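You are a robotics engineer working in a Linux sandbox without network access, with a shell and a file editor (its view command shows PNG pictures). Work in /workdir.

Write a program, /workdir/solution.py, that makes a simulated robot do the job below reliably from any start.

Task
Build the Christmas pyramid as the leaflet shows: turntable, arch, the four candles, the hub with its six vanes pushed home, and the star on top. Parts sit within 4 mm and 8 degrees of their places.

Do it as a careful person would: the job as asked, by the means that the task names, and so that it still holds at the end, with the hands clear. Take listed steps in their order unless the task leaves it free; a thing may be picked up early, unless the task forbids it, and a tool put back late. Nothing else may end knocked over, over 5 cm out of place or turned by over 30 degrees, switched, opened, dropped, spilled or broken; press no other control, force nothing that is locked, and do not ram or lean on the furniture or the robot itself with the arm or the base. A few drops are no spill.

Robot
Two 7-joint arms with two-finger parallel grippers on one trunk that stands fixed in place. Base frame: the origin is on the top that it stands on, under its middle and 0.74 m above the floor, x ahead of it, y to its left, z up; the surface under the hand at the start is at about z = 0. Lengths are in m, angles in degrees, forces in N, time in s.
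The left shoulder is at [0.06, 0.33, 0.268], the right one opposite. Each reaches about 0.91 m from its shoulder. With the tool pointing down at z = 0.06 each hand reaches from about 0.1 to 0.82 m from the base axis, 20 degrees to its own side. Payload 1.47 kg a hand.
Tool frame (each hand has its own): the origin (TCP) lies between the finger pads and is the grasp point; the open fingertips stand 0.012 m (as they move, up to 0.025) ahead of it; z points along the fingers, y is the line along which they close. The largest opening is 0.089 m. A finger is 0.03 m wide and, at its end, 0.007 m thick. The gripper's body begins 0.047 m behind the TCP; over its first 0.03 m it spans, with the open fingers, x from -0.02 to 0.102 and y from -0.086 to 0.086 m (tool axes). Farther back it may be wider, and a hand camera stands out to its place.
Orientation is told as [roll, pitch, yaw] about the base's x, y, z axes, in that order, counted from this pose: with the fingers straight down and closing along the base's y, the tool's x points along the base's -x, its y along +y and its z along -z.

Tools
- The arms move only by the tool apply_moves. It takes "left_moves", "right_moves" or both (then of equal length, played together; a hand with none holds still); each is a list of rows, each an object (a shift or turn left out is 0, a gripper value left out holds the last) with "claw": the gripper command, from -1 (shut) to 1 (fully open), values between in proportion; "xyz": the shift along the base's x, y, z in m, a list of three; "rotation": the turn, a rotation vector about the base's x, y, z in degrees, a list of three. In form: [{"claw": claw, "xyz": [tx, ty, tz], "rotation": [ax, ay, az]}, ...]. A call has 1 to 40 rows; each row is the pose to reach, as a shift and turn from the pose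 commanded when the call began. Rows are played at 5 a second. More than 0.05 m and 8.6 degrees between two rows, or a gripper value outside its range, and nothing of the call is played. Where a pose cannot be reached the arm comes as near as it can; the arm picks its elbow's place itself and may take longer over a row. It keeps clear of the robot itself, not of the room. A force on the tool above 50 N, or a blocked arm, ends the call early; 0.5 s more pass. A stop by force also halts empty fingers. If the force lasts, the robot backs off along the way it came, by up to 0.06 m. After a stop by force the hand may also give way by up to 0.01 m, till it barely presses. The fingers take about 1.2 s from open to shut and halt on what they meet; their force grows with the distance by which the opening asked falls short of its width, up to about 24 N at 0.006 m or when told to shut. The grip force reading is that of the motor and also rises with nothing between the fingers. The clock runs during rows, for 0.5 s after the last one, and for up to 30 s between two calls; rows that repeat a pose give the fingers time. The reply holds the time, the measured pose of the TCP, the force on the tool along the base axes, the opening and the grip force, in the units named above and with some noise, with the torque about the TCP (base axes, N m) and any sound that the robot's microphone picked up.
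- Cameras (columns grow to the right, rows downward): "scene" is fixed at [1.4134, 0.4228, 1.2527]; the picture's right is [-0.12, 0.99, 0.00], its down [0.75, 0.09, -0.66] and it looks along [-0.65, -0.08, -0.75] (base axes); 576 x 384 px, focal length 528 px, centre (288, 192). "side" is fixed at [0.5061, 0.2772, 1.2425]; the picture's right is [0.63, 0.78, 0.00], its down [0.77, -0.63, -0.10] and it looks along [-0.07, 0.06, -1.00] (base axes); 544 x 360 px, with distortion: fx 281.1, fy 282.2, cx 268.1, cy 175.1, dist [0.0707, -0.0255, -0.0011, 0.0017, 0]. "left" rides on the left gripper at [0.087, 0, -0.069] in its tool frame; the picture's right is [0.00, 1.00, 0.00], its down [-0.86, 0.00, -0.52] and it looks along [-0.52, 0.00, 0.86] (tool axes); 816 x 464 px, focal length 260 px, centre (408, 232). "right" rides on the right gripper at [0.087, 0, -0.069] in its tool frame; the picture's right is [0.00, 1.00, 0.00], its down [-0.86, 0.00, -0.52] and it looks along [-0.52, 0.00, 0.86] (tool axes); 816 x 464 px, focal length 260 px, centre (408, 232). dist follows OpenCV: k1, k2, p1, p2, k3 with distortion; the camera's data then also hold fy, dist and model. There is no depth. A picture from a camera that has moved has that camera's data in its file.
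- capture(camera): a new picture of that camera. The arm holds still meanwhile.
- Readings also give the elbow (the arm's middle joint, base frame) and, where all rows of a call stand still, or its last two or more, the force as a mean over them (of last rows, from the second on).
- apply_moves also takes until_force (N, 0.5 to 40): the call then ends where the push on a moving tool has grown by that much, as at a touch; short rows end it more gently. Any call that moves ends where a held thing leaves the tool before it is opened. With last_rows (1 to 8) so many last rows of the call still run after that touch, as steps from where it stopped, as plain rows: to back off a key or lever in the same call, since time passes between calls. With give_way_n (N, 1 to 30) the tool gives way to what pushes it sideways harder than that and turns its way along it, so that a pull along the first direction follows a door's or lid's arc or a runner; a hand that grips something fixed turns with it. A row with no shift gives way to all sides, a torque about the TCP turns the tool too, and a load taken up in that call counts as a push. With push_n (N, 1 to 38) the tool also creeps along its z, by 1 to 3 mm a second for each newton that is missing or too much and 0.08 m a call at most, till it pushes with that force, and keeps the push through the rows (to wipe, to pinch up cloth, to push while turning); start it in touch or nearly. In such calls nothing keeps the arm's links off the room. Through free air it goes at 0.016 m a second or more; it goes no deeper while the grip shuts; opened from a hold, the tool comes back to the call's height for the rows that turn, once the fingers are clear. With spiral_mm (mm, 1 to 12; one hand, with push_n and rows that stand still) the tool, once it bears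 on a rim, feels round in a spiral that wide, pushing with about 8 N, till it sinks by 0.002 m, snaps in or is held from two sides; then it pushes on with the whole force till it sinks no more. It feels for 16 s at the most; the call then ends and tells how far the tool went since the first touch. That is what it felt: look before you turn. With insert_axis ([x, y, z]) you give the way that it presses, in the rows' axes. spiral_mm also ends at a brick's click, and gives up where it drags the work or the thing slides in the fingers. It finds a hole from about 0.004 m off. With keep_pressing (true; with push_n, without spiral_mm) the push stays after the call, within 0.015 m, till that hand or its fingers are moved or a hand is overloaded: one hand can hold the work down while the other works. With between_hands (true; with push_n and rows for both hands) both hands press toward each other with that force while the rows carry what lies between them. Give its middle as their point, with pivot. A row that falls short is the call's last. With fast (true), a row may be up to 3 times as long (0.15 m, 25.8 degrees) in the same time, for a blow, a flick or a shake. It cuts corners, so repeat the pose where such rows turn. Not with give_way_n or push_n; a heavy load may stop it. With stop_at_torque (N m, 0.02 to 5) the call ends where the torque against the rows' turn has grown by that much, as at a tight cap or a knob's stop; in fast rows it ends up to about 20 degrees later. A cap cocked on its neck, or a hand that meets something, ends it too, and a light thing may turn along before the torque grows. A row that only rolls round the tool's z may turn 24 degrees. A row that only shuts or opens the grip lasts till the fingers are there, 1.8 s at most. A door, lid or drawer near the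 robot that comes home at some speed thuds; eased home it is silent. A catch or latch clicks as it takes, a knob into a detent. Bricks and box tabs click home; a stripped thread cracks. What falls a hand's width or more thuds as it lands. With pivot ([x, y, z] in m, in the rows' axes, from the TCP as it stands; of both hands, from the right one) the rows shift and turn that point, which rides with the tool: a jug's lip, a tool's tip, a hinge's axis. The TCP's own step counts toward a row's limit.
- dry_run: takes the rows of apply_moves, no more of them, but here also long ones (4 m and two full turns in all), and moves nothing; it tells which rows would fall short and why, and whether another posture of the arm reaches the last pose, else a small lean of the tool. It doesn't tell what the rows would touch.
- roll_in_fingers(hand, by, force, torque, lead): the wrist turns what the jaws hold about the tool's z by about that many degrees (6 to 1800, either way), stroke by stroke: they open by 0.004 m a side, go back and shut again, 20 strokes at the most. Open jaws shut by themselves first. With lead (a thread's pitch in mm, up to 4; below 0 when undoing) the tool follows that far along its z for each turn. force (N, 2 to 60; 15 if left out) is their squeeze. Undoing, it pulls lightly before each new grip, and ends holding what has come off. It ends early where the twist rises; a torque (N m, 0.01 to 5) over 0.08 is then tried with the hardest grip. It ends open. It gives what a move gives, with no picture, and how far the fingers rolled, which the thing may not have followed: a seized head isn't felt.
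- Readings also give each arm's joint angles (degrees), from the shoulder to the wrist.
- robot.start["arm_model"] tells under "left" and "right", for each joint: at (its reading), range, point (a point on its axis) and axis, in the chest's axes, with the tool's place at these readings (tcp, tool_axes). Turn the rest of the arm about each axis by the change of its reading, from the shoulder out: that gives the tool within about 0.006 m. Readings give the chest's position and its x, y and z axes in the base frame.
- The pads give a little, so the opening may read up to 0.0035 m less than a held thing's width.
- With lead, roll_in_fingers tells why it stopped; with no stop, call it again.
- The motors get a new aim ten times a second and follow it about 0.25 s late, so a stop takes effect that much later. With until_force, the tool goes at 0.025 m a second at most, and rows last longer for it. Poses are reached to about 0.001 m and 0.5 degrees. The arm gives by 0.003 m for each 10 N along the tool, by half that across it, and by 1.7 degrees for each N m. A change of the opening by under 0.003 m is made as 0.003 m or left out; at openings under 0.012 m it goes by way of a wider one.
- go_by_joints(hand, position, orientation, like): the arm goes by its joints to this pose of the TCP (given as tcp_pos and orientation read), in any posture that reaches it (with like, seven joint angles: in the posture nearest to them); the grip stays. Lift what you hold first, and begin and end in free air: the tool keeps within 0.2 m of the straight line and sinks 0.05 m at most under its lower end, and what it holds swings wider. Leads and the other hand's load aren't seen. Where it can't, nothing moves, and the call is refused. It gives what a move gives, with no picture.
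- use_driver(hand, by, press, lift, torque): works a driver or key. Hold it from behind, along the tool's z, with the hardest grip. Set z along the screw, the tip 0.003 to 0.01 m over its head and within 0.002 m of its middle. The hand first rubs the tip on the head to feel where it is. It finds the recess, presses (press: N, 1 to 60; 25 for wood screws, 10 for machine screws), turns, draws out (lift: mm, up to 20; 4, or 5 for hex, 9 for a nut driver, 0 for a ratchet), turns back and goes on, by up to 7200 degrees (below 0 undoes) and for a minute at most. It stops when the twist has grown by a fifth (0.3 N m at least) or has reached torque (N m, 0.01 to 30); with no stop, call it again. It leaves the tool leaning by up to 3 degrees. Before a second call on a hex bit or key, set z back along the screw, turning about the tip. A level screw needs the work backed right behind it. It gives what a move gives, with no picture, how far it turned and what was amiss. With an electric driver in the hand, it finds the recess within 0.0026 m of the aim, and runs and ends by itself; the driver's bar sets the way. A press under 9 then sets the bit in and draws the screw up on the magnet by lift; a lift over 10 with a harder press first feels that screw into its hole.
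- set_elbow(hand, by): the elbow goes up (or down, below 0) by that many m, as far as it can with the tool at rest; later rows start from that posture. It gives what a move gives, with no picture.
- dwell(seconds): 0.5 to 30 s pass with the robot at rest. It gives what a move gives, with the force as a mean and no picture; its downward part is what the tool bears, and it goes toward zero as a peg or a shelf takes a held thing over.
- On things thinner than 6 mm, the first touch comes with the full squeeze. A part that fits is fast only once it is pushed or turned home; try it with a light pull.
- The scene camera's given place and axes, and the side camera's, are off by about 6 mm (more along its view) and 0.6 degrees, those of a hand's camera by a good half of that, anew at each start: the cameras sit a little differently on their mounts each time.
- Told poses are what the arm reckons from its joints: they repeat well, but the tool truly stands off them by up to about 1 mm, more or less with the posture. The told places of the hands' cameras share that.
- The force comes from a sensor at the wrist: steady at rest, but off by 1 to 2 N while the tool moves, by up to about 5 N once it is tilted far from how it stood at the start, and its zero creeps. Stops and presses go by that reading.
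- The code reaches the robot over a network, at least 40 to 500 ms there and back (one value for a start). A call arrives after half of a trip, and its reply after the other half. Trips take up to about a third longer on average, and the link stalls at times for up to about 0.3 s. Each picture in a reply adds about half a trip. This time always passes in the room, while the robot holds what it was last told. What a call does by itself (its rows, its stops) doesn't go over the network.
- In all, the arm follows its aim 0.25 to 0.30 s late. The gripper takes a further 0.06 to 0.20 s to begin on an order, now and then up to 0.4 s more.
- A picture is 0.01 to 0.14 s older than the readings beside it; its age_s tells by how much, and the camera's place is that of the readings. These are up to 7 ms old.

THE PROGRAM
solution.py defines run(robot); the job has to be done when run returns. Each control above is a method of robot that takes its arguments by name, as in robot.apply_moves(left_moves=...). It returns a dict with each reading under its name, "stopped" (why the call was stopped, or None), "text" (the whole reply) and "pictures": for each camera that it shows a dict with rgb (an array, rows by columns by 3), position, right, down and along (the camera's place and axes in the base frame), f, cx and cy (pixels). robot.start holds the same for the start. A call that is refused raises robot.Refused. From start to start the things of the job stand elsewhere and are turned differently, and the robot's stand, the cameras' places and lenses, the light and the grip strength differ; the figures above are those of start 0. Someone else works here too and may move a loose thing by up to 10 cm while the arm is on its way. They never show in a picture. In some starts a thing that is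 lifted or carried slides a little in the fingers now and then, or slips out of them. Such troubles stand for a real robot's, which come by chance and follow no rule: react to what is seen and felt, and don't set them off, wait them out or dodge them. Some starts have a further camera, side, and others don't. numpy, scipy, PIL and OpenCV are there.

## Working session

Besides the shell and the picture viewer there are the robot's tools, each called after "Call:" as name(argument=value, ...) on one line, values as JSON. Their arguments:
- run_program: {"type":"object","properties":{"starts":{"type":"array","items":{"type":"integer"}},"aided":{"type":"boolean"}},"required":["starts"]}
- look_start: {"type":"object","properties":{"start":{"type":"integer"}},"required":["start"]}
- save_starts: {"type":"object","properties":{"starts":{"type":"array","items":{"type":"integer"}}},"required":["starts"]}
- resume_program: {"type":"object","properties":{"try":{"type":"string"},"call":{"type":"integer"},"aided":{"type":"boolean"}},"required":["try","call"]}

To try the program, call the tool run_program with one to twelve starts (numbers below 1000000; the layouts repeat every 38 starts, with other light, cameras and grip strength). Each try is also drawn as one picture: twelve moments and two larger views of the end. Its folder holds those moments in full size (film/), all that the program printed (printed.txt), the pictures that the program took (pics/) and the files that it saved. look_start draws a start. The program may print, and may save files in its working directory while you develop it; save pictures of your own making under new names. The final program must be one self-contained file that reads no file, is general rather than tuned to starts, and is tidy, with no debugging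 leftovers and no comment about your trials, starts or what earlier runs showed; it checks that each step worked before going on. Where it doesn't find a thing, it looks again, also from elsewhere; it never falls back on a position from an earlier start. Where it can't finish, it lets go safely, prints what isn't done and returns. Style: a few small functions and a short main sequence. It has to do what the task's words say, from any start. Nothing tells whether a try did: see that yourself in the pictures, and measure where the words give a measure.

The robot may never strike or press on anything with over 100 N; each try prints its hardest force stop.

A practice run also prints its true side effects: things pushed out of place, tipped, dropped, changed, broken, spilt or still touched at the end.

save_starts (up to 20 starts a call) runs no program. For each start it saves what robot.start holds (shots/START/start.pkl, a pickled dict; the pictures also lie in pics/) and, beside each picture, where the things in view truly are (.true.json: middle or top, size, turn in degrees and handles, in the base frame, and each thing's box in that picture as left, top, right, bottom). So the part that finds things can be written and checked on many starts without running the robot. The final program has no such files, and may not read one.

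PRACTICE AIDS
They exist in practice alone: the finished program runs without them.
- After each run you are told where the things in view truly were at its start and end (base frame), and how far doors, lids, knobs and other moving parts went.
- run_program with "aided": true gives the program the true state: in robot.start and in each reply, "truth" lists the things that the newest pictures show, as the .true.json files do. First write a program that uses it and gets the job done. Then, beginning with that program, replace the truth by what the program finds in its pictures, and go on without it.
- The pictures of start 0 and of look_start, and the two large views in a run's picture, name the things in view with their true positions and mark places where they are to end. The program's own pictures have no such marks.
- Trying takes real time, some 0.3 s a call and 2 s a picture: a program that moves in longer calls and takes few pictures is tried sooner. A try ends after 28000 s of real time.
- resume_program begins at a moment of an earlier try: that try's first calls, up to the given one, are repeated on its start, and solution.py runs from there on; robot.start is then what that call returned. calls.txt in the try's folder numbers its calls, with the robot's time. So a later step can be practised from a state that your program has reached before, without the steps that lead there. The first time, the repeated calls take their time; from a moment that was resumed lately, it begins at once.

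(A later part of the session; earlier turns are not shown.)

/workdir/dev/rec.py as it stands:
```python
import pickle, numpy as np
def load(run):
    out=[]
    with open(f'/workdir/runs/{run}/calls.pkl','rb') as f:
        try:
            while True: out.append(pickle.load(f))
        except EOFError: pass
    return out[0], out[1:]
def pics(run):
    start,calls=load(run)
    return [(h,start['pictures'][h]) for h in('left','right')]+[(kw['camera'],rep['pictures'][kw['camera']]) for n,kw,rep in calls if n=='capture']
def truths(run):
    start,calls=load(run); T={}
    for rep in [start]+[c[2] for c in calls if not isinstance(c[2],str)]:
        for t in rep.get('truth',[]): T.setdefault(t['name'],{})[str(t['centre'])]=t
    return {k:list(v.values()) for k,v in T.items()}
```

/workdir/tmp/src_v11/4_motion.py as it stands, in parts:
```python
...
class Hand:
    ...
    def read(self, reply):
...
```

```bash
cd /workdir; cat dev/ev.py | tail -20; cat > tmp/radii.py <<'E'
import pickle,glob,re,numpy as np
np.set_printoptions(precision=1, suppress=True, linewidth=200)
out=[]
for d in sorted(glob.glob('runs/04[01]_*')+glob.glob('runs/039_*')):
    log=open(d+'/log.txt').read().split('\n')
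    # final height estimate and call number of each vane release
    ev=[];cur=None;n=0;hs=[]
    for l in log:
        m=re.match(r'\s+\[(\d+) ',l)
        if m: n=int(m[1])
        if l.startswith('====='): cur=l.split()[1]; hs=[]
        if l.startswith('   height') and cur=='vane': hs.append(float(l.replace('[',' ').replace(']',' ').split()[3]))
        if l.startswith('   seated') and cur=='vane' and hs: ev.append((n,hs[-1],float(l.replace('[',' ').replace(']',' ').split()[3])))
    f=open(d+'/calls.pkl','rb'); pickle.load(f); n=0; S={}
    try:
        while True:
            name,kw,rep=pickle.load(f)
            if isinstance(rep,str): continue
            n+=1
            if name!='capture': continue
            T=rep.get('truth',[]); hub=[t for t in T if t['name'].endswith('hub')]
            if not hub: continue
            c=np.array(hub[0]['centre'])*1000
            S[n]=(hub[0]['yaw'],[(np.array(t['centre'])*1000-c) for t in T if t['name'].endswith('vane') and t['centre'][2]>.2],np.array(rep['left_tcp_pos'])*1000-c)
    except EOFError: pass
    for n,h,seated in ev:
        if n not in S or not S[n][1]: continue
        yaw,V,tcp=S[n]; v=min(V,key=lambda v:np.linalg.norm(v-tcp)); a=np.degrees(np.arctan2(v[1],v[0]))-yaw; R=[]
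        for k,(y,VV,_) in S.items():
            if k>=n:
                R+=[np.hypot(*w[:2]) for w in VV if abs((np.degrees(np.arctan2(w[1],w[0]))-y-a+180)%360-180)<15]
        out.append((h,seated,np.mean(R),len(R),d[-3:]))
A=np.array([o[:4] for o in out]); print(len(A))
for lo,hi in((-9,0),(0,.5),(.5,1),(1,1.5),(1.5,2.2),(2.2,9)):
    m=(A[:,0]>lo)&(A[:,0]<=hi)&(A[:,3]>5)
    if m.any(): print(lo,hi,m.sum(),np.percentile(A[m,2],[0,50,90,100]))
print([ (round(o[0],1),round(o[1],1),round(float(o[2]),1),o[3],o[4]) for o in sorted(out,key=lambda o:-o[2])[:10]])
E
python tmp/radii.py
```

```text
            state=rep
        for h in('left','right'):
            if any('claw' in r for r in kw.get(h+'_moves',[])): held.pop(h,None); held.update({h:None} if kw[h+'_moves'][0]['claw']<-.99 else {})
        for t in rep.get('truth',[]):
            c=np.array(t['centre'])*1000; nm=t['name'].split()[-1]
            if nm not in('vane','candle'): last[nm]=t
            inhand=False
            for h in held:
                l=apply(inv(tool(state,h)),[c])[0]
                if abs(l[1])<3 and abs(l[0])<(25 if nm in("vane","candle") else 60) and -10<l[2]<110 and abs(state[h+'_width']*1000-{'vane':3,'candle':14,'arch':14,'hub':56,'star':4,'turntable':6}.get(nm,99))<2 and not(nm=='vane' and l[2]>65):
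                    inhand=True
                    if held[h] is None or norm(l-held[h])>2.2:
                        if held[h] is not None or '-v' in sys.argv: print(f'  [{n}] {h} {nm} in hand',held[h],'->',l,'tilt',t['tilt'],name,'tcp',tool(state,h)[:3,3])
                        held[h]=l
            if nm in('rack','block','board','base','leaflet','hub','star','turntable','arch') and not inhand:
                if nm in known and norm(c-known[nm])>4 and not(nm in('hub','star','turntable','arch') and 'base' in known and norm((c-known['base'])[:2])<4): print(f'  [{n}] {nm} moved',known[nm],'->',c,'yaw',t['yaw'])
                known[nm]=c
        vanes=[np.array(t['centre'])*1000 for t in rep.get('truth',[]) if t['name'].endswith('vane') and t['centre'][2]>.19]
        if len(vanes)==6 and 'hub' in last: radii=np.array([norm((v-np.array(last['hub']['centre'])*1000)[:2]) for v in vanes]); last['radii']=radii
    print('  vane radii',last.get('radii'))Traceback (most recent call last):
  File "/workdir/tmp/radii.py", line 24, in <module>
    S[n]=(hub[0]['yaw'],[(np.array(t['centre'])*1000-c) for t in T if t['name'].endswith('vane') and t['centre'][2]>.2],np.array(rep['left_tcp_pos'])*1000-c)
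                                                                                                                                 ~~~^^^^^^^^^^^^^^^^
KeyError: 'left_tcp_pos'
```

```bash
cd /workdir; sed -i "s/            if name!='capture': continue/            if name!='capture': tcpl=np.array(rep['left_tcp_pos']); continue/; s/np.array(rep\['left_tcp_pos'\])\*1000-c)/tcpl*1000-c)/; s/n=0; S={}/n=0; S={}; tcpl=np.zeros(3)/" tmp/radii.py; python tmp/radii.py
```

```text
204
-9 0 34 [55.9 56.3 56.7 57. ]
0 0.5 73 [55.7 56.3 56.6 56.9]
0.5 1 51 [55.4 56.2 56.4 56.8]
1 1.5 37 [55.5 56.3 56.6 57.1]
1.5 2.2 8 [56.4 56.6 57.  57.1]
[(1.0, 1.4, 57.1, 48, '526'), (2.0, 1.3, 57.1, 48, '529'), (1.7, 1.1, 57.0, 58, '442'), (2.0, 1.1, 57.0, 64, '448'), (1.3, 0.5, 57.0, 12, '442'), (-0.5, 0.3, 57.0, 12, '506'), (0.2, 0.9, 56.9, 53, '392'), (1.2, 1.1, 56.8, 65, '529'), (-0.0, 0.5, 56.8, 12, '451'), (0.1, 0.3, 56.8, 12, '518')]
```

Call:
run_program(starts=[2052,2053,2054,2056,2058,2059,2061,2062,2063,2066])

```text
start 2052: the program ran to its end; ended at 835 s after 418 calls; force stops 0; side effects: none; picture: runs/044_start2052/film.png
truly, at the start (base frame, m): pyramid turntable middle [0.151, 0.069, 0.11], turned -40.0 degrees; pyramid arch middle [0.134, 0.191, 0.094], turned 48.0 degrees; pyramid hub middle [0.272, 0.009, 0.019], turned 10.0 degrees; pyramid star middle [0.114, -0.109, 0.026], turned 44.0 degrees; pyramid vane middle [0.65, 0.277, 0.055], turned -40.0 degrees; pyramid vane middle [0.689, 0.322, 0.055], turned -40.0 degrees; pyramid vane middle [0.727, 0.368, 0.055], turned -40.0 degrees; pyramid vane middle [0.612, 0.309, 0.055], turned -40.0 degrees; pyramid vane middle [0.651, 0.355, 0.055], turned -40.0 degrees; pyramid vane middle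 [0.689, 0.401, 0.055], turned -40.0 degrees; pyramid candle middle [0.504, 0.378, 0.049], turned 45.0 degrees; pyramid candle middle [0.533, 0.408, 0.049], turned 45.0 degrees; pyramid candle middle [0.563, 0.438, 0.049], turned 45.0 degrees; pyramid candle middle [0.592, 0.468, 0.049], turned 45.0 degrees; pyramid base middle [0.4, 0.237, 0.019], turned 45.0 degrees; candle block middle [0.548, 0.423, 0.012], turned 45.0 degrees
truly, at the end (base frame, m): pyramid turntable middle [0.4, 0.236, 0.12], turned -40.0 degrees; pyramid arch middle [0.399, 0.237, 0.102], turned 45.0 degrees; pyramid hub middle [0.4, 0.236, 0.217], turned 3.0 degrees; pyramid star middle [0.4, 0.236, 0.25], turned 123.0 degrees; pyramid vane middle [0.456, 0.239, 0.212], turned 2.0 degrees; pyramid vane middle [0.43, 0.189, 0.212], turned -58.0 degrees; pyramid vane middle [0.373, 0.187, 0.212], turned -118.0 degrees; pyramid vane middle [0.343, 0.234, 0.212], turned -178.0 degrees; pyramid vane middle [0.369, 0.284, 0.212], turned 122.0 degrees; pyramid vane middle [0.426, 0.286, 0.212], turned 62.0 degrees; pyramid candle middle [0.481, 0.237, 0.057], turned 105.0 degrees; pyramid candle middle [0.399, 0.156, 0.057], turned -15.0 degrees; pyramid candle middle [0.399, 0.318, 0.057], turned 165.0 degrees; pyramid candle middle [0.319, 0.237, 0.057], turned 76.0 degrees; leaflet middle [0.539, 0.701, 0.133], turned 55.0 degrees
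The pyramid is built.

start 2053: the program ran to its end; ended at 811 s after 414 calls; force stops 0; side effects: none; picture: runs/044_start2053/film.png
truly, at the start (base frame, m): pyramid turntable middle [0.188, -0.007, 0.098], turned 140.0 degrees; pyramid arch middle [0.131, 0.113, 0.094], turned 76.0 degrees; pyramid hub middle [0.371, -0.02, 0.019], turned 35.0 degrees; pyramid star middle [0.282, -0.102, 0.026], turned -148.0 degrees; pyramid vane middle [0.683, 0.288, 0.055], turned -20.0 degrees; pyramid vane middle [0.704, 0.344, 0.055], turned -20.0 degrees; pyramid vane middle [0.725, 0.401, 0.055], turned -20.0 degrees; pyramid vane middle [0.636, 0.305, 0.055], turned -20.0 degrees; pyramid vane middle [0.657, 0.362, 0.055], turned -20.0 degrees; pyramid vane middle [0.678, 0.418, 0.055], turned -20.0 degrees; pyramid candle middle [0.528, 0.399, 0.049], turned 42.0 degrees; pyramid candle middle [0.559, 0.428, 0.049], turned 42.0 degrees; pyramid candle middle [0.59, 0.456, 0.049], turned 42.0 degrees; pyramid candle middle [0.621, 0.484, 0.049], turned 42.0 degrees; pyramid base middle [0.4, 0.237, 0.019], turned 45.0 degrees; parts board middle [0.175, 0.102, 0.015], turned 76.0 degrees
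truly, at the end (base frame, m): pyramid turntable middle [0.4, 0.237, 0.12], turned 52.0 degrees; pyramid arch middle [0.399, 0.237, 0.102], turned -135.0 degrees; pyramid hub middle [0.4, 0.237, 0.217], turned 57.0 degrees; pyramid star middle [0.4, 0.237, 0.25], turned -63.0 degrees; pyramid vane middle [0.431, 0.284, 0.212], turned 56.0 degrees; pyramid vane middle [0.375, 0.287, 0.212], turned 116.0 degrees; pyramid vane middle [0.344, 0.24, 0.212], turned 176.0 degrees; pyramid vane middle [0.369, 0.19, 0.212], turned -124.0 degrees; pyramid vane middle [0.425, 0.186, 0.212], turned -64.0 degrees; pyramid vane middle [0.456, 0.233, 0.212], turned -4.0 degrees; pyramid candle middle [0.4, 0.156, 0.057], turned -45.0 degrees; pyramid candle middle [0.48, 0.237, 0.057], turned -15.0 degrees; pyramid candle middle [0.399, 0.318, 0.057], turned 165.0 degrees; pyramid candle middle [0.318, 0.237, 0.057], turned 45.0 degrees; leaflet middle [0.556, 0.669, 0.133], turned 46.0 degrees
The pyramid is built.

start 2054: the program ran to its end; ended at 792 s after 420 calls; force stops 0; side effects: none; picture: runs/044_start2054/film.png
truly, at the start (base frame, m): pyramid turntable middle [0.554, 0.129, 0.098], turned -54.0 degrees; pyramid arch middle [0.141, 0.098, 0.094], turned 53.0 degrees; pyramid hub middle [0.412, 0.026, 0.019], turned 29.0 degrees; pyramid star middle [0.236, -0.185, 0.026], turned 44.0 degrees; pyramid vane middle [0.679, 0.304, 0.055], turned -19.0 degrees; pyramid vane middle [0.699, 0.361, 0.055], turned -19.0 degrees; pyramid vane middle [0.719, 0.417, 0.055], turned -19.0 degrees; pyramid vane middle [0.632, 0.321, 0.055], turned -19.0 degrees; pyramid vane middle [0.652, 0.377, 0.055], turned -19.0 degrees; pyramid vane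 middle [0.672, 0.434, 0.055], turned -19.0 degrees; pyramid candle middle [0.496, 0.397, 0.049], turned 45.0 degrees; pyramid candle middle [0.526, 0.427, 0.049], turned 45.0 degrees; pyramid candle middle [0.555, 0.456, 0.049], turned 45.0 degrees; pyramid candle middle [0.585, 0.486, 0.049], turned 45.0 degrees; candle block middle [0.54, 0.442, 0.012], turned 45.0 degrees; leaflet middle [0.54, 0.681, 0.133], turned 53.0 degrees
truly, at the end (base frame, m): pyramid turntable middle [0.399, 0.236, 0.12], turned -44.0 degrees; pyramid arch middle [0.399, 0.237, 0.102], turned 45.0 degrees; pyramid hub middle [0.399, 0.237, 0.217], turned 55.0 degrees; pyramid star middle [0.399, 0.237, 0.25], turned 115.0 degrees; pyramid vane middle [0.431, 0.283, 0.212], turned 55.0 degrees; pyramid vane middle [0.375, 0.288, 0.212], turned 115.0 degrees; pyramid vane middle [0.343, 0.241, 0.212], turned 175.0 degrees; pyramid vane middle [0.367, 0.191, 0.212], turned -125.0 degrees; pyramid vane middle [0.423, 0.186, 0.212], turned -65.0 degrees; pyramid vane middle [0.455, 0.232, 0.212], turned -5.0 degrees; pyramid candle middle [0.319, 0.237, 0.057], turned 75.0 degrees; pyramid candle middle [0.4, 0.318, 0.057], turned 167.0 degrees; pyramid candle middle [0.4, 0.156, 0.057], turned -15.0 degrees; pyramid candle middle [0.48, 0.237, 0.057], turned -45.0 degrees; leaflet middle [0.54, 0.681, 0.133], turned 53.0 degrees; candle block middle [0.541, 0.442, 0.012], turned 45.0 degrees
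The pyramid is built.

start 2056: the program ran to its end; ended at 771 s after 418 calls; force stops 0; side effects: none; picture: runs/044_start2056/film.png
truly, at the start (base frame, m): pyramid turntable middle [0.175, -0.018, 0.11], turned 119.0 degrees; pyramid arch middle [0.155, 0.082, 0.094], turned 40.0 degrees; pyramid hub middle [0.423, 0.05, 0.019], turned 45.0 degrees; pyramid star middle [0.25, -0.145, 0.026], turned -10.0 degrees; pyramid vane middle [0.655, 0.349, 0.055], turned -57.0 degrees; pyramid vane middle [0.706, 0.381, 0.055], turned -57.0 degrees; pyramid vane middle [0.756, 0.413, 0.055], turned -57.0 degrees; pyramid vane middle [0.628, 0.391, 0.055], turned -57.0 degrees; pyramid vane middle [0.679, 0.423, 0.055], turned -57.0 degrees; pyramid vane middle [0.729, 0.455, 0.055], turned -57.0 degrees; pyramid candle middle [0.468, 0.432, 0.049], turned 47.0 degrees; pyramid candle middle [0.497, 0.463, 0.049], turned 47.0 degrees; pyramid candle middle [0.526, 0.493, 0.049], turned 47.0 degrees; pyramid candle middle [0.555, 0.524, 0.049], turned 47.0 degrees; leaflet middle [0.359, 0.643, 0.133], turned 34.0 degrees; candle block middle [0.511, 0.478, 0.012], turned 47.0 degrees
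truly, at the end (base frame, m): pyramid turntable middle [0.399, 0.237, 0.12], turned 105.0 degrees; pyramid arch middle [0.399, 0.237, 0.102], turned 45.0 degrees; pyramid hub middle [0.4, 0.237, 0.217], turned 21.0 degrees; pyramid star middle [0.4, 0.236, 0.25], turned 81.0 degrees; pyramid vane middle [0.452, 0.257, 0.212], turned 20.0 degrees; pyramid vane middle [0.443, 0.201, 0.212], turned -40.0 degrees; pyramid vane middle [0.39, 0.181, 0.212], turned -100.0 degrees; pyramid vane middle [0.347, 0.217, 0.212], turned -160.0 degrees; pyramid vane middle [0.356, 0.272, 0.212], turned 140.0 degrees; pyramid vane middle [0.409, 0.292, 0.212], turned 80.0 degrees; pyramid candle middle [0.4, 0.156, 0.057], turned -45.0 degrees; pyramid candle middle [0.48, 0.237, 0.057], turned -15.0 degrees; pyramid candle middle [0.399, 0.318, 0.057], turned 165.0 degrees; pyramid candle middle [0.318, 0.237, 0.057], turned 45.0 degrees; leaflet middle [0.359, 0.643, 0.133], turned 34.0 degrees; candle block middle [0.511, 0.478, 0.012], turned 47.0 degrees
The pyramid is built.

start 2058: the program ran to its end; ended at 845 s after 419 calls; force stops 0; side effects: none; picture: runs/044_start2058/film.png
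truly, at the start (base frame, m): pyramid turntable middle [0.197, -0.017, 0.11], turned -39.0 degrees; pyramid arch middle [0.134, 0.094, 0.094], turned 66.0 degrees; pyramid hub middle [0.382, 0.027, 0.019], turned 12.0 degrees; pyramid star middle [0.49, 0.062, 0.026], turned -135.0 degrees; pyramid vane middle [0.585, 0.283, 0.055], turned -64.0 degrees; pyramid vane middle [0.639, 0.31, 0.055], turned -64.0 degrees; pyramid vane middle [0.693, 0.336, 0.055], turned -64.0 degrees; pyramid vane middle [0.563, 0.328, 0.055], turned -64.0 degrees; pyramid vane middle [0.617, 0.355, 0.055], turned -64.0 degrees; pyramid vane middle [0.671, 0.381, 0.055], turned -64.0 degrees; pyramid candle middle [0.514, 0.405, 0.049], turned 44.0 degrees; pyramid candle middle [0.545, 0.434, 0.049], turned 44.0 degrees; pyramid candle middle [0.575, 0.463, 0.049], turned 44.0 degrees; pyramid candle middle [0.606, 0.492, 0.049], turned 44.0 degrees; leaflet middle [0.555, 0.654, 0.133], turned 44.0 degrees; pyramid base middle [0.4, 0.237, 0.019], turned 45.0 degrees
truly, at the end (base frame, m): pyramid turntable middle [0.4, 0.236, 0.12], turned -62.0 degrees; pyramid arch middle [0.399, 0.237, 0.102], turned 45.0 degrees; pyramid hub middle [0.4, 0.236, 0.217], turned -4.0 degrees; pyramid star middle [0.4, 0.236, 0.25], turned -123.0 degrees; pyramid vane middle [0.431, 0.283, 0.212], turned 56.0 degrees; pyramid vane middle [0.375, 0.287, 0.212], turned 116.0 degrees; pyramid vane middle [0.344, 0.24, 0.212], turned 176.0 degrees; pyramid vane middle [0.368, 0.19, 0.212], turned -124.0 degrees; pyramid vane middle [0.425, 0.185, 0.212], turned -64.0 degrees; pyramid vane middle [0.456, 0.232, 0.211], turned -4.0 degrees; pyramid candle middle [0.399, 0.318, 0.057], turned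 105.0 degrees; pyramid candle middle [0.399, 0.156, 0.057], turned -76.0 degrees; pyramid candle middle [0.48, 0.237, 0.057], turned -15.0 degrees; pyramid candle middle [0.318, 0.237, 0.057], turned 166.0 degrees; leaflet middle [0.555, 0.654, 0.133], turned 44.0 degrees
The pyramid is built.

start 2059: the program ran to its end; ended at 855 s after 427 calls; force stops 0; side effects: none; picture: runs/044_start2059/film.png
truly, at the start (base frame, m): pyramid turntable middle [0.149, -0.025, 0.098], turned 176.0 degrees; pyramid arch middle [0.104, 0.104, 0.094], turned 77.0 degrees; pyramid hub middle [0.324, -0.009, 0.019], turned 52.0 degrees; pyramid star middle [0.447, 0.016, 0.026], turned -165.0 degrees; pyramid vane middle [0.686, 0.26, 0.055], turned -31.0 degrees; pyramid vane middle [0.717, 0.312, 0.055], turned -31.0 degrees; pyramid vane middle [0.748, 0.363, 0.055], turned -31.0 degrees; pyramid vane middle [0.643, 0.286, 0.055], turned -31.0 degrees; pyramid vane middle [0.674, 0.337, 0.055], turned -31.0 degrees; pyramid vane middle [0.705, 0.389, 0.055], turned -31.0 degrees; pyramid candle middle [0.512, 0.407, 0.049], turned 21.0 degrees; pyramid candle middle [0.552, 0.422, 0.049], turned 21.0 degrees; pyramid candle middle [0.591, 0.437, 0.049], turned 21.0 degrees; pyramid candle middle [0.63, 0.452, 0.049], turned 21.0 degrees; pyramid base middle [0.4, 0.237, 0.019], turned 45.0 degrees; leaflet middle [0.461, 0.683, 0.133], turned 49.0 degrees
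truly, at the end (base frame, m): pyramid turntable middle [0.4, 0.237, 0.12], turned -157.0 degrees; pyramid arch middle [0.4, 0.236, 0.102], turned -135.0 degrees; pyramid hub middle [0.4, 0.237, 0.217], turned 12.0 degrees; pyramid star middle [0.4, 0.237, 0.25], turned -168.0 degrees; pyramid vane middle [0.417, 0.29, 0.212], turned 71.0 degrees; pyramid vane middle [0.362, 0.279, 0.212], turned 131.0 degrees; pyramid vane middle [0.345, 0.226, 0.212], turned -169.0 degrees; pyramid vane middle [0.382, 0.184, 0.212], turned -109.0 degrees; pyramid vane middle [0.437, 0.195, 0.212], turned -49.0 degrees; pyramid vane middle [0.455, 0.248, 0.212], turned 11.0 degrees; pyramid candle middle [0.319, 0.237, 0.057], turned 14.0 degrees; pyramid candle middle [0.4, 0.318, 0.057], turned 165.0 degrees; pyramid candle middle [0.399, 0.156, 0.057], turned -15.0 degrees; pyramid candle middle [0.48, 0.237, 0.057], turned -45.0 degrees; leaflet middle [0.461, 0.683, 0.133], turned 49.0 degrees
The pyramid is built.

start 2061: the program ran to its end; ended at 790 s after 433 calls; force stops 0; side effects: none; picture: runs/044_start2061/film.png
truly, at the start (base frame, m): pyramid turntable middle [0.221, 0.11, 0.11], turned -11.0 degrees; pyramid arch middle [0.121, 0.09, 0.094], turned 85.0 degrees; pyramid hub middle [0.323, -0.025, 0.019], turned 29.0 degrees; pyramid star middle [0.429, 0.065, 0.026], turned 39.0 degrees; pyramid vane middle [0.626, 0.289, 0.055], turned -30.0 degrees; pyramid vane middle [0.655, 0.341, 0.055], turned -30.0 degrees; pyramid vane middle [0.685, 0.393, 0.055], turned -30.0 degrees; pyramid vane middle [0.582, 0.314, 0.055], turned -30.0 degrees; pyramid vane middle [0.612, 0.366, 0.055], turned -30.0 degrees; pyramid vane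 middle [0.642, 0.418, 0.055], turned -30.0 degrees; pyramid candle middle [0.528, 0.434, 0.049], turned 39.0 degrees; pyramid candle middle [0.56, 0.46, 0.049], turned 39.0 degrees; pyramid candle middle [0.593, 0.487, 0.049], turned 39.0 degrees; pyramid candle middle [0.625, 0.513, 0.049], turned 39.0 degrees; pyramid base middle [0.4, 0.237, 0.019], turned 45.0 degrees; candle block middle [0.577, 0.473, 0.012], turned 39.0 degrees
truly, at the end (base frame, m): pyramid turntable middle [0.4, 0.237, 0.12], turned -15.0 degrees; pyramid arch middle [0.4, 0.237, 0.102], turned -135.0 degrees; pyramid hub middle [0.4, 0.237, 0.217], turned 5.0 degrees; pyramid star middle [0.4, 0.236, 0.25], turned 65.0 degrees; pyramid vane middle [0.456, 0.242, 0.212], turned 5.0 degrees; pyramid vane middle [0.432, 0.191, 0.212], turned -55.0 degrees; pyramid vane middle [0.376, 0.186, 0.212], turned -115.0 degrees; pyramid vane middle [0.344, 0.232, 0.212], turned -175.0 degrees; pyramid vane middle [0.368, 0.283, 0.212], turned 125.0 degrees; pyramid vane middle [0.424, 0.288, 0.212], turned 65.0 degrees; pyramid candle middle [0.319, 0.237, 0.057], turned 45.0 degrees; pyramid candle middle [0.4, 0.318, 0.057], turned 168.0 degrees; pyramid candle middle [0.481, 0.237, 0.057], turned -15.0 degrees; pyramid candle middle [0.4, 0.156, 0.057], turned -53.0 degrees; leaflet middle [0.51, 0.672, 0.133], turned 37.0 degrees
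Trying again, as the hand did not get to the arch.
The pyramid is built.

start 2062: the program ran to its end; ended at 887 s after 456 calls; force stops 0; side effects: none; picture: runs/044_start2062/film.png
truly, at the start (base frame, m): pyramid turntable middle [0.153, 0.219, 0.098], turned 59.0 degrees; pyramid arch middle [0.183, 0.118, 0.094], turned 44.0 degrees; pyramid hub middle [0.322, -0.014, 0.019], turned 64.0 degrees; pyramid star middle [0.254, -0.111, 0.026], turned 172.0 degrees; pyramid vane middle [0.637, 0.342, 0.055], turned -65.0 degrees; pyramid vane middle [0.691, 0.368, 0.055], turned -65.0 degrees; pyramid vane middle [0.746, 0.393, 0.055], turned -65.0 degrees; pyramid vane middle [0.616, 0.387, 0.055], turned -65.0 degrees; pyramid vane middle [0.67, 0.413, 0.055], turned -65.0 degrees; pyramid vane middle [0.724, 0.438, 0.055], turned -65.0 degrees; pyramid candle middle [0.49, 0.375, 0.049], turned 53.0 degrees; pyramid candle middle [0.516, 0.409, 0.049], turned 53.0 degrees; pyramid candle middle [0.541, 0.443, 0.049], turned 53.0 degrees; pyramid candle middle [0.566, 0.476, 0.049], turned 53.0 degrees; pyramid base middle [0.4, 0.237, 0.019], turned 45.0 degrees; leaflet middle [0.467, 0.656, 0.133], turned 55.0 degrees
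truly, at the end (base frame, m): pyramid turntable middle [0.399, 0.236, 0.12], turned 166.0 degrees; pyramid arch middle [0.399, 0.236, 0.102], turned 45.0 degrees; pyramid hub middle [0.399, 0.236, 0.217], turned 67.0 degrees; pyramid star middle [0.399, 0.236, 0.25], turned -173.0 degrees; pyramid vane middle [0.455, 0.242, 0.212], turned 6.0 degrees; pyramid vane middle [0.432, 0.191, 0.212], turned -54.0 degrees; pyramid vane middle [0.376, 0.185, 0.212], turned -114.0 degrees; pyramid vane middle [0.343, 0.231, 0.212], turned -174.0 degrees; pyramid vane middle [0.366, 0.282, 0.212], turned 126.0 degrees; pyramid vane middle [0.422, 0.288, 0.212], turned 66.0 degrees; pyramid candle middle [0.399, 0.318, 0.057], turned 105.0 degrees; pyramid candle middle [0.4, 0.156, 0.057], turned -76.0 degrees; pyramid candle middle [0.48, 0.237, 0.057], turned -15.0 degrees; pyramid candle middle [0.318, 0.236, 0.057], turned -165.0 degrees; leaflet middle [0.467, 0.656, 0.133], turned 55.0 degrees; candle block middle [0.528, 0.426, 0.012], turned 53.0 degrees
The pyramid is built.

start 2063: the program ran to its end; ended at 800 s after 413 calls; force stops 0; side effects: none; picture: runs/044_start2063/film.png
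truly, at the start (base frame, m): pyramid turntable middle [0.524, 0.122, 0.098], turned -134.0 degrees; pyramid arch middle [0.107, 0.109, 0.094], turned 61.0 degrees; pyramid hub middle [0.299, 0.024, 0.019], turned 58.0 degrees; pyramid star middle [0.27, -0.11, 0.026], turned 102.0 degrees; pyramid vane middle [0.7, 0.304, 0.055], turned -28.0 degrees; pyramid vane middle [0.729, 0.357, 0.055], turned -28.0 degrees; pyramid vane middle [0.757, 0.41, 0.055], turned -28.0 degrees; pyramid vane middle [0.656, 0.328, 0.055], turned -28.0 degrees; pyramid vane middle [0.685, 0.38, 0.055], turned -28.0 degrees; pyramid vane middle [0.713, 0.433, 0.055], turned -28.0 degrees; pyramid candle middle [0.528, 0.408, 0.049], turned 72.0 degrees; pyramid candle middle [0.542, 0.448, 0.049], turned 72.0 degrees; pyramid candle middle [0.555, 0.488, 0.049], turned 72.0 degrees; pyramid candle middle [0.568, 0.527, 0.049], turned 72.0 degrees; leaflet middle [0.335, 0.6, 0.133], turned 31.0 degrees; pyramid base middle [0.4, 0.237, 0.019], turned 45.0 degrees
truly, at the end (base frame, m): pyramid turntable middle [0.4, 0.237, 0.12], turned -127.0 degrees; pyramid arch middle [0.399, 0.236, 0.102], turned 45.0 degrees; pyramid hub middle [0.4, 0.237, 0.217], turned 11.0 degrees; pyramid star middle [0.4, 0.237, 0.25], turned -169.0 degrees; pyramid vane middle [0.418, 0.29, 0.212], turned 71.0 degrees; pyramid vane middle [0.363, 0.279, 0.212], turned 131.0 degrees; pyramid vane middle [0.344, 0.226, 0.212], turned -169.0 degrees; pyramid vane middle [0.381, 0.184, 0.212], turned -109.0 degrees; pyramid vane middle [0.436, 0.194, 0.212], turned -49.0 degrees; pyramid vane middle [0.455, 0.248, 0.212], turned 11.0 degrees; pyramid candle middle [0.319, 0.237, 0.057], turned 75.0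 degrees; pyramid candle middle [0.399, 0.318, 0.057], turned 165.0 degrees; pyramid candle middle [0.4, 0.156, 0.057], turned -15.0 degrees; pyramid candle middle [0.481, 0.237, 0.057], turned 136.0 degrees; leaflet middle [0.335, 0.6, 0.133], turned 31.0 degrees; candle block middle [0.548, 0.468, 0.012], turned 72.0 degrees
The pyramid is built.

start 2066: the program ran to its end; ended at 870 s after 421 calls; force stops 0; side effects: none; picture: runs/044_start2066/film.png
truly, at the start (base frame, m): pyramid turntable middle [0.096, 0.178, 0.098], turned -114.0 degrees; pyramid arch middle [0.152, 0.122, 0.094], turned 73.0 degrees; pyramid hub middle [0.327, -0.006, 0.019], turned 25.0 degrees; pyramid star middle [0.606, 0.18, 0.026], turned -159.0 degrees; pyramid vane middle [0.679, 0.293, 0.055], turned -55.0 degrees; pyramid vane middle [0.729, 0.327, 0.055], turned -55.0 degrees; pyramid vane middle [0.778, 0.361, 0.055], turned -55.0 degrees; pyramid vane middle [0.651, 0.334, 0.055], turned -55.0 degrees; pyramid vane middle [0.7, 0.368, 0.055], turned -55.0 degrees; pyramid vane middle [0.75, 0.402, 0.055], turned -55.0 degrees; pyramid candle middle [0.527, 0.376, 0.049], turned 37.0 degrees; pyramid candle middle [0.561, 0.401, 0.049], turned 37.0 degrees; pyramid candle middle [0.594, 0.426, 0.049], turned 37.0 degrees; pyramid candle middle [0.628, 0.451, 0.049], turned 37.0 degrees; pyramid base middle [0.4, 0.237, 0.019], turned 45.0 degrees; leaflet middle [0.53, 0.709, 0.133], turned 31.0 degrees
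truly, at the end (base frame, m): pyramid turntable middle [0.4, 0.237, 0.12], turned 21.0 degrees; pyramid arch middle [0.4, 0.236, 0.102], turned 45.0 degrees; pyramid hub middle [0.4, 0.237, 0.217], turned 12.0 degrees; pyramid star middle [0.399, 0.237, 0.25], turned -167.0 degrees; pyramid vane middle [0.455, 0.248, 0.212], turned 12.0 degrees; pyramid vane middle [0.437, 0.195, 0.212], turned -48.0 degrees; pyramid vane middle [0.382, 0.183, 0.212], turned -108.0 degrees; pyramid vane middle [0.345, 0.225, 0.212], turned -168.0 degrees; pyramid vane middle [0.362, 0.279, 0.212], turned 132.0 degrees; pyramid vane middle [0.417, 0.29, 0.212], turned 72.0 degrees; pyramid candle middle [0.318, 0.237, 0.057], turned 15.0 degrees; pyramid candle middle [0.399, 0.318, 0.057], turned 165.0 degrees; pyramid candle middle [0.48, 0.237, 0.057], turned -15.0 degrees; pyramid candle middle [0.4, 0.155, 0.057], turned -45.0 degrees; leaflet middle [0.53, 0.709, 0.133], turned 31.0 degrees
The pyramid is built.
```

```bash
cd /workdir && cmp solution.py tmp/final_v1.py && echo "same as tested copy" && python -m py_compile solution.py && echo compiles && wc -l solution.py && grep -nE "truth|DEV|open\(|pickle|imread|imwrite|np\.load|np\.save" solution.py; ls -d */ | head -30
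```

```text
same as tested copy
compiles
1632 solution.py
__pycache__/
cases/
dev/
pics/
runs/
shots/
src/
start0/
tmp/
```

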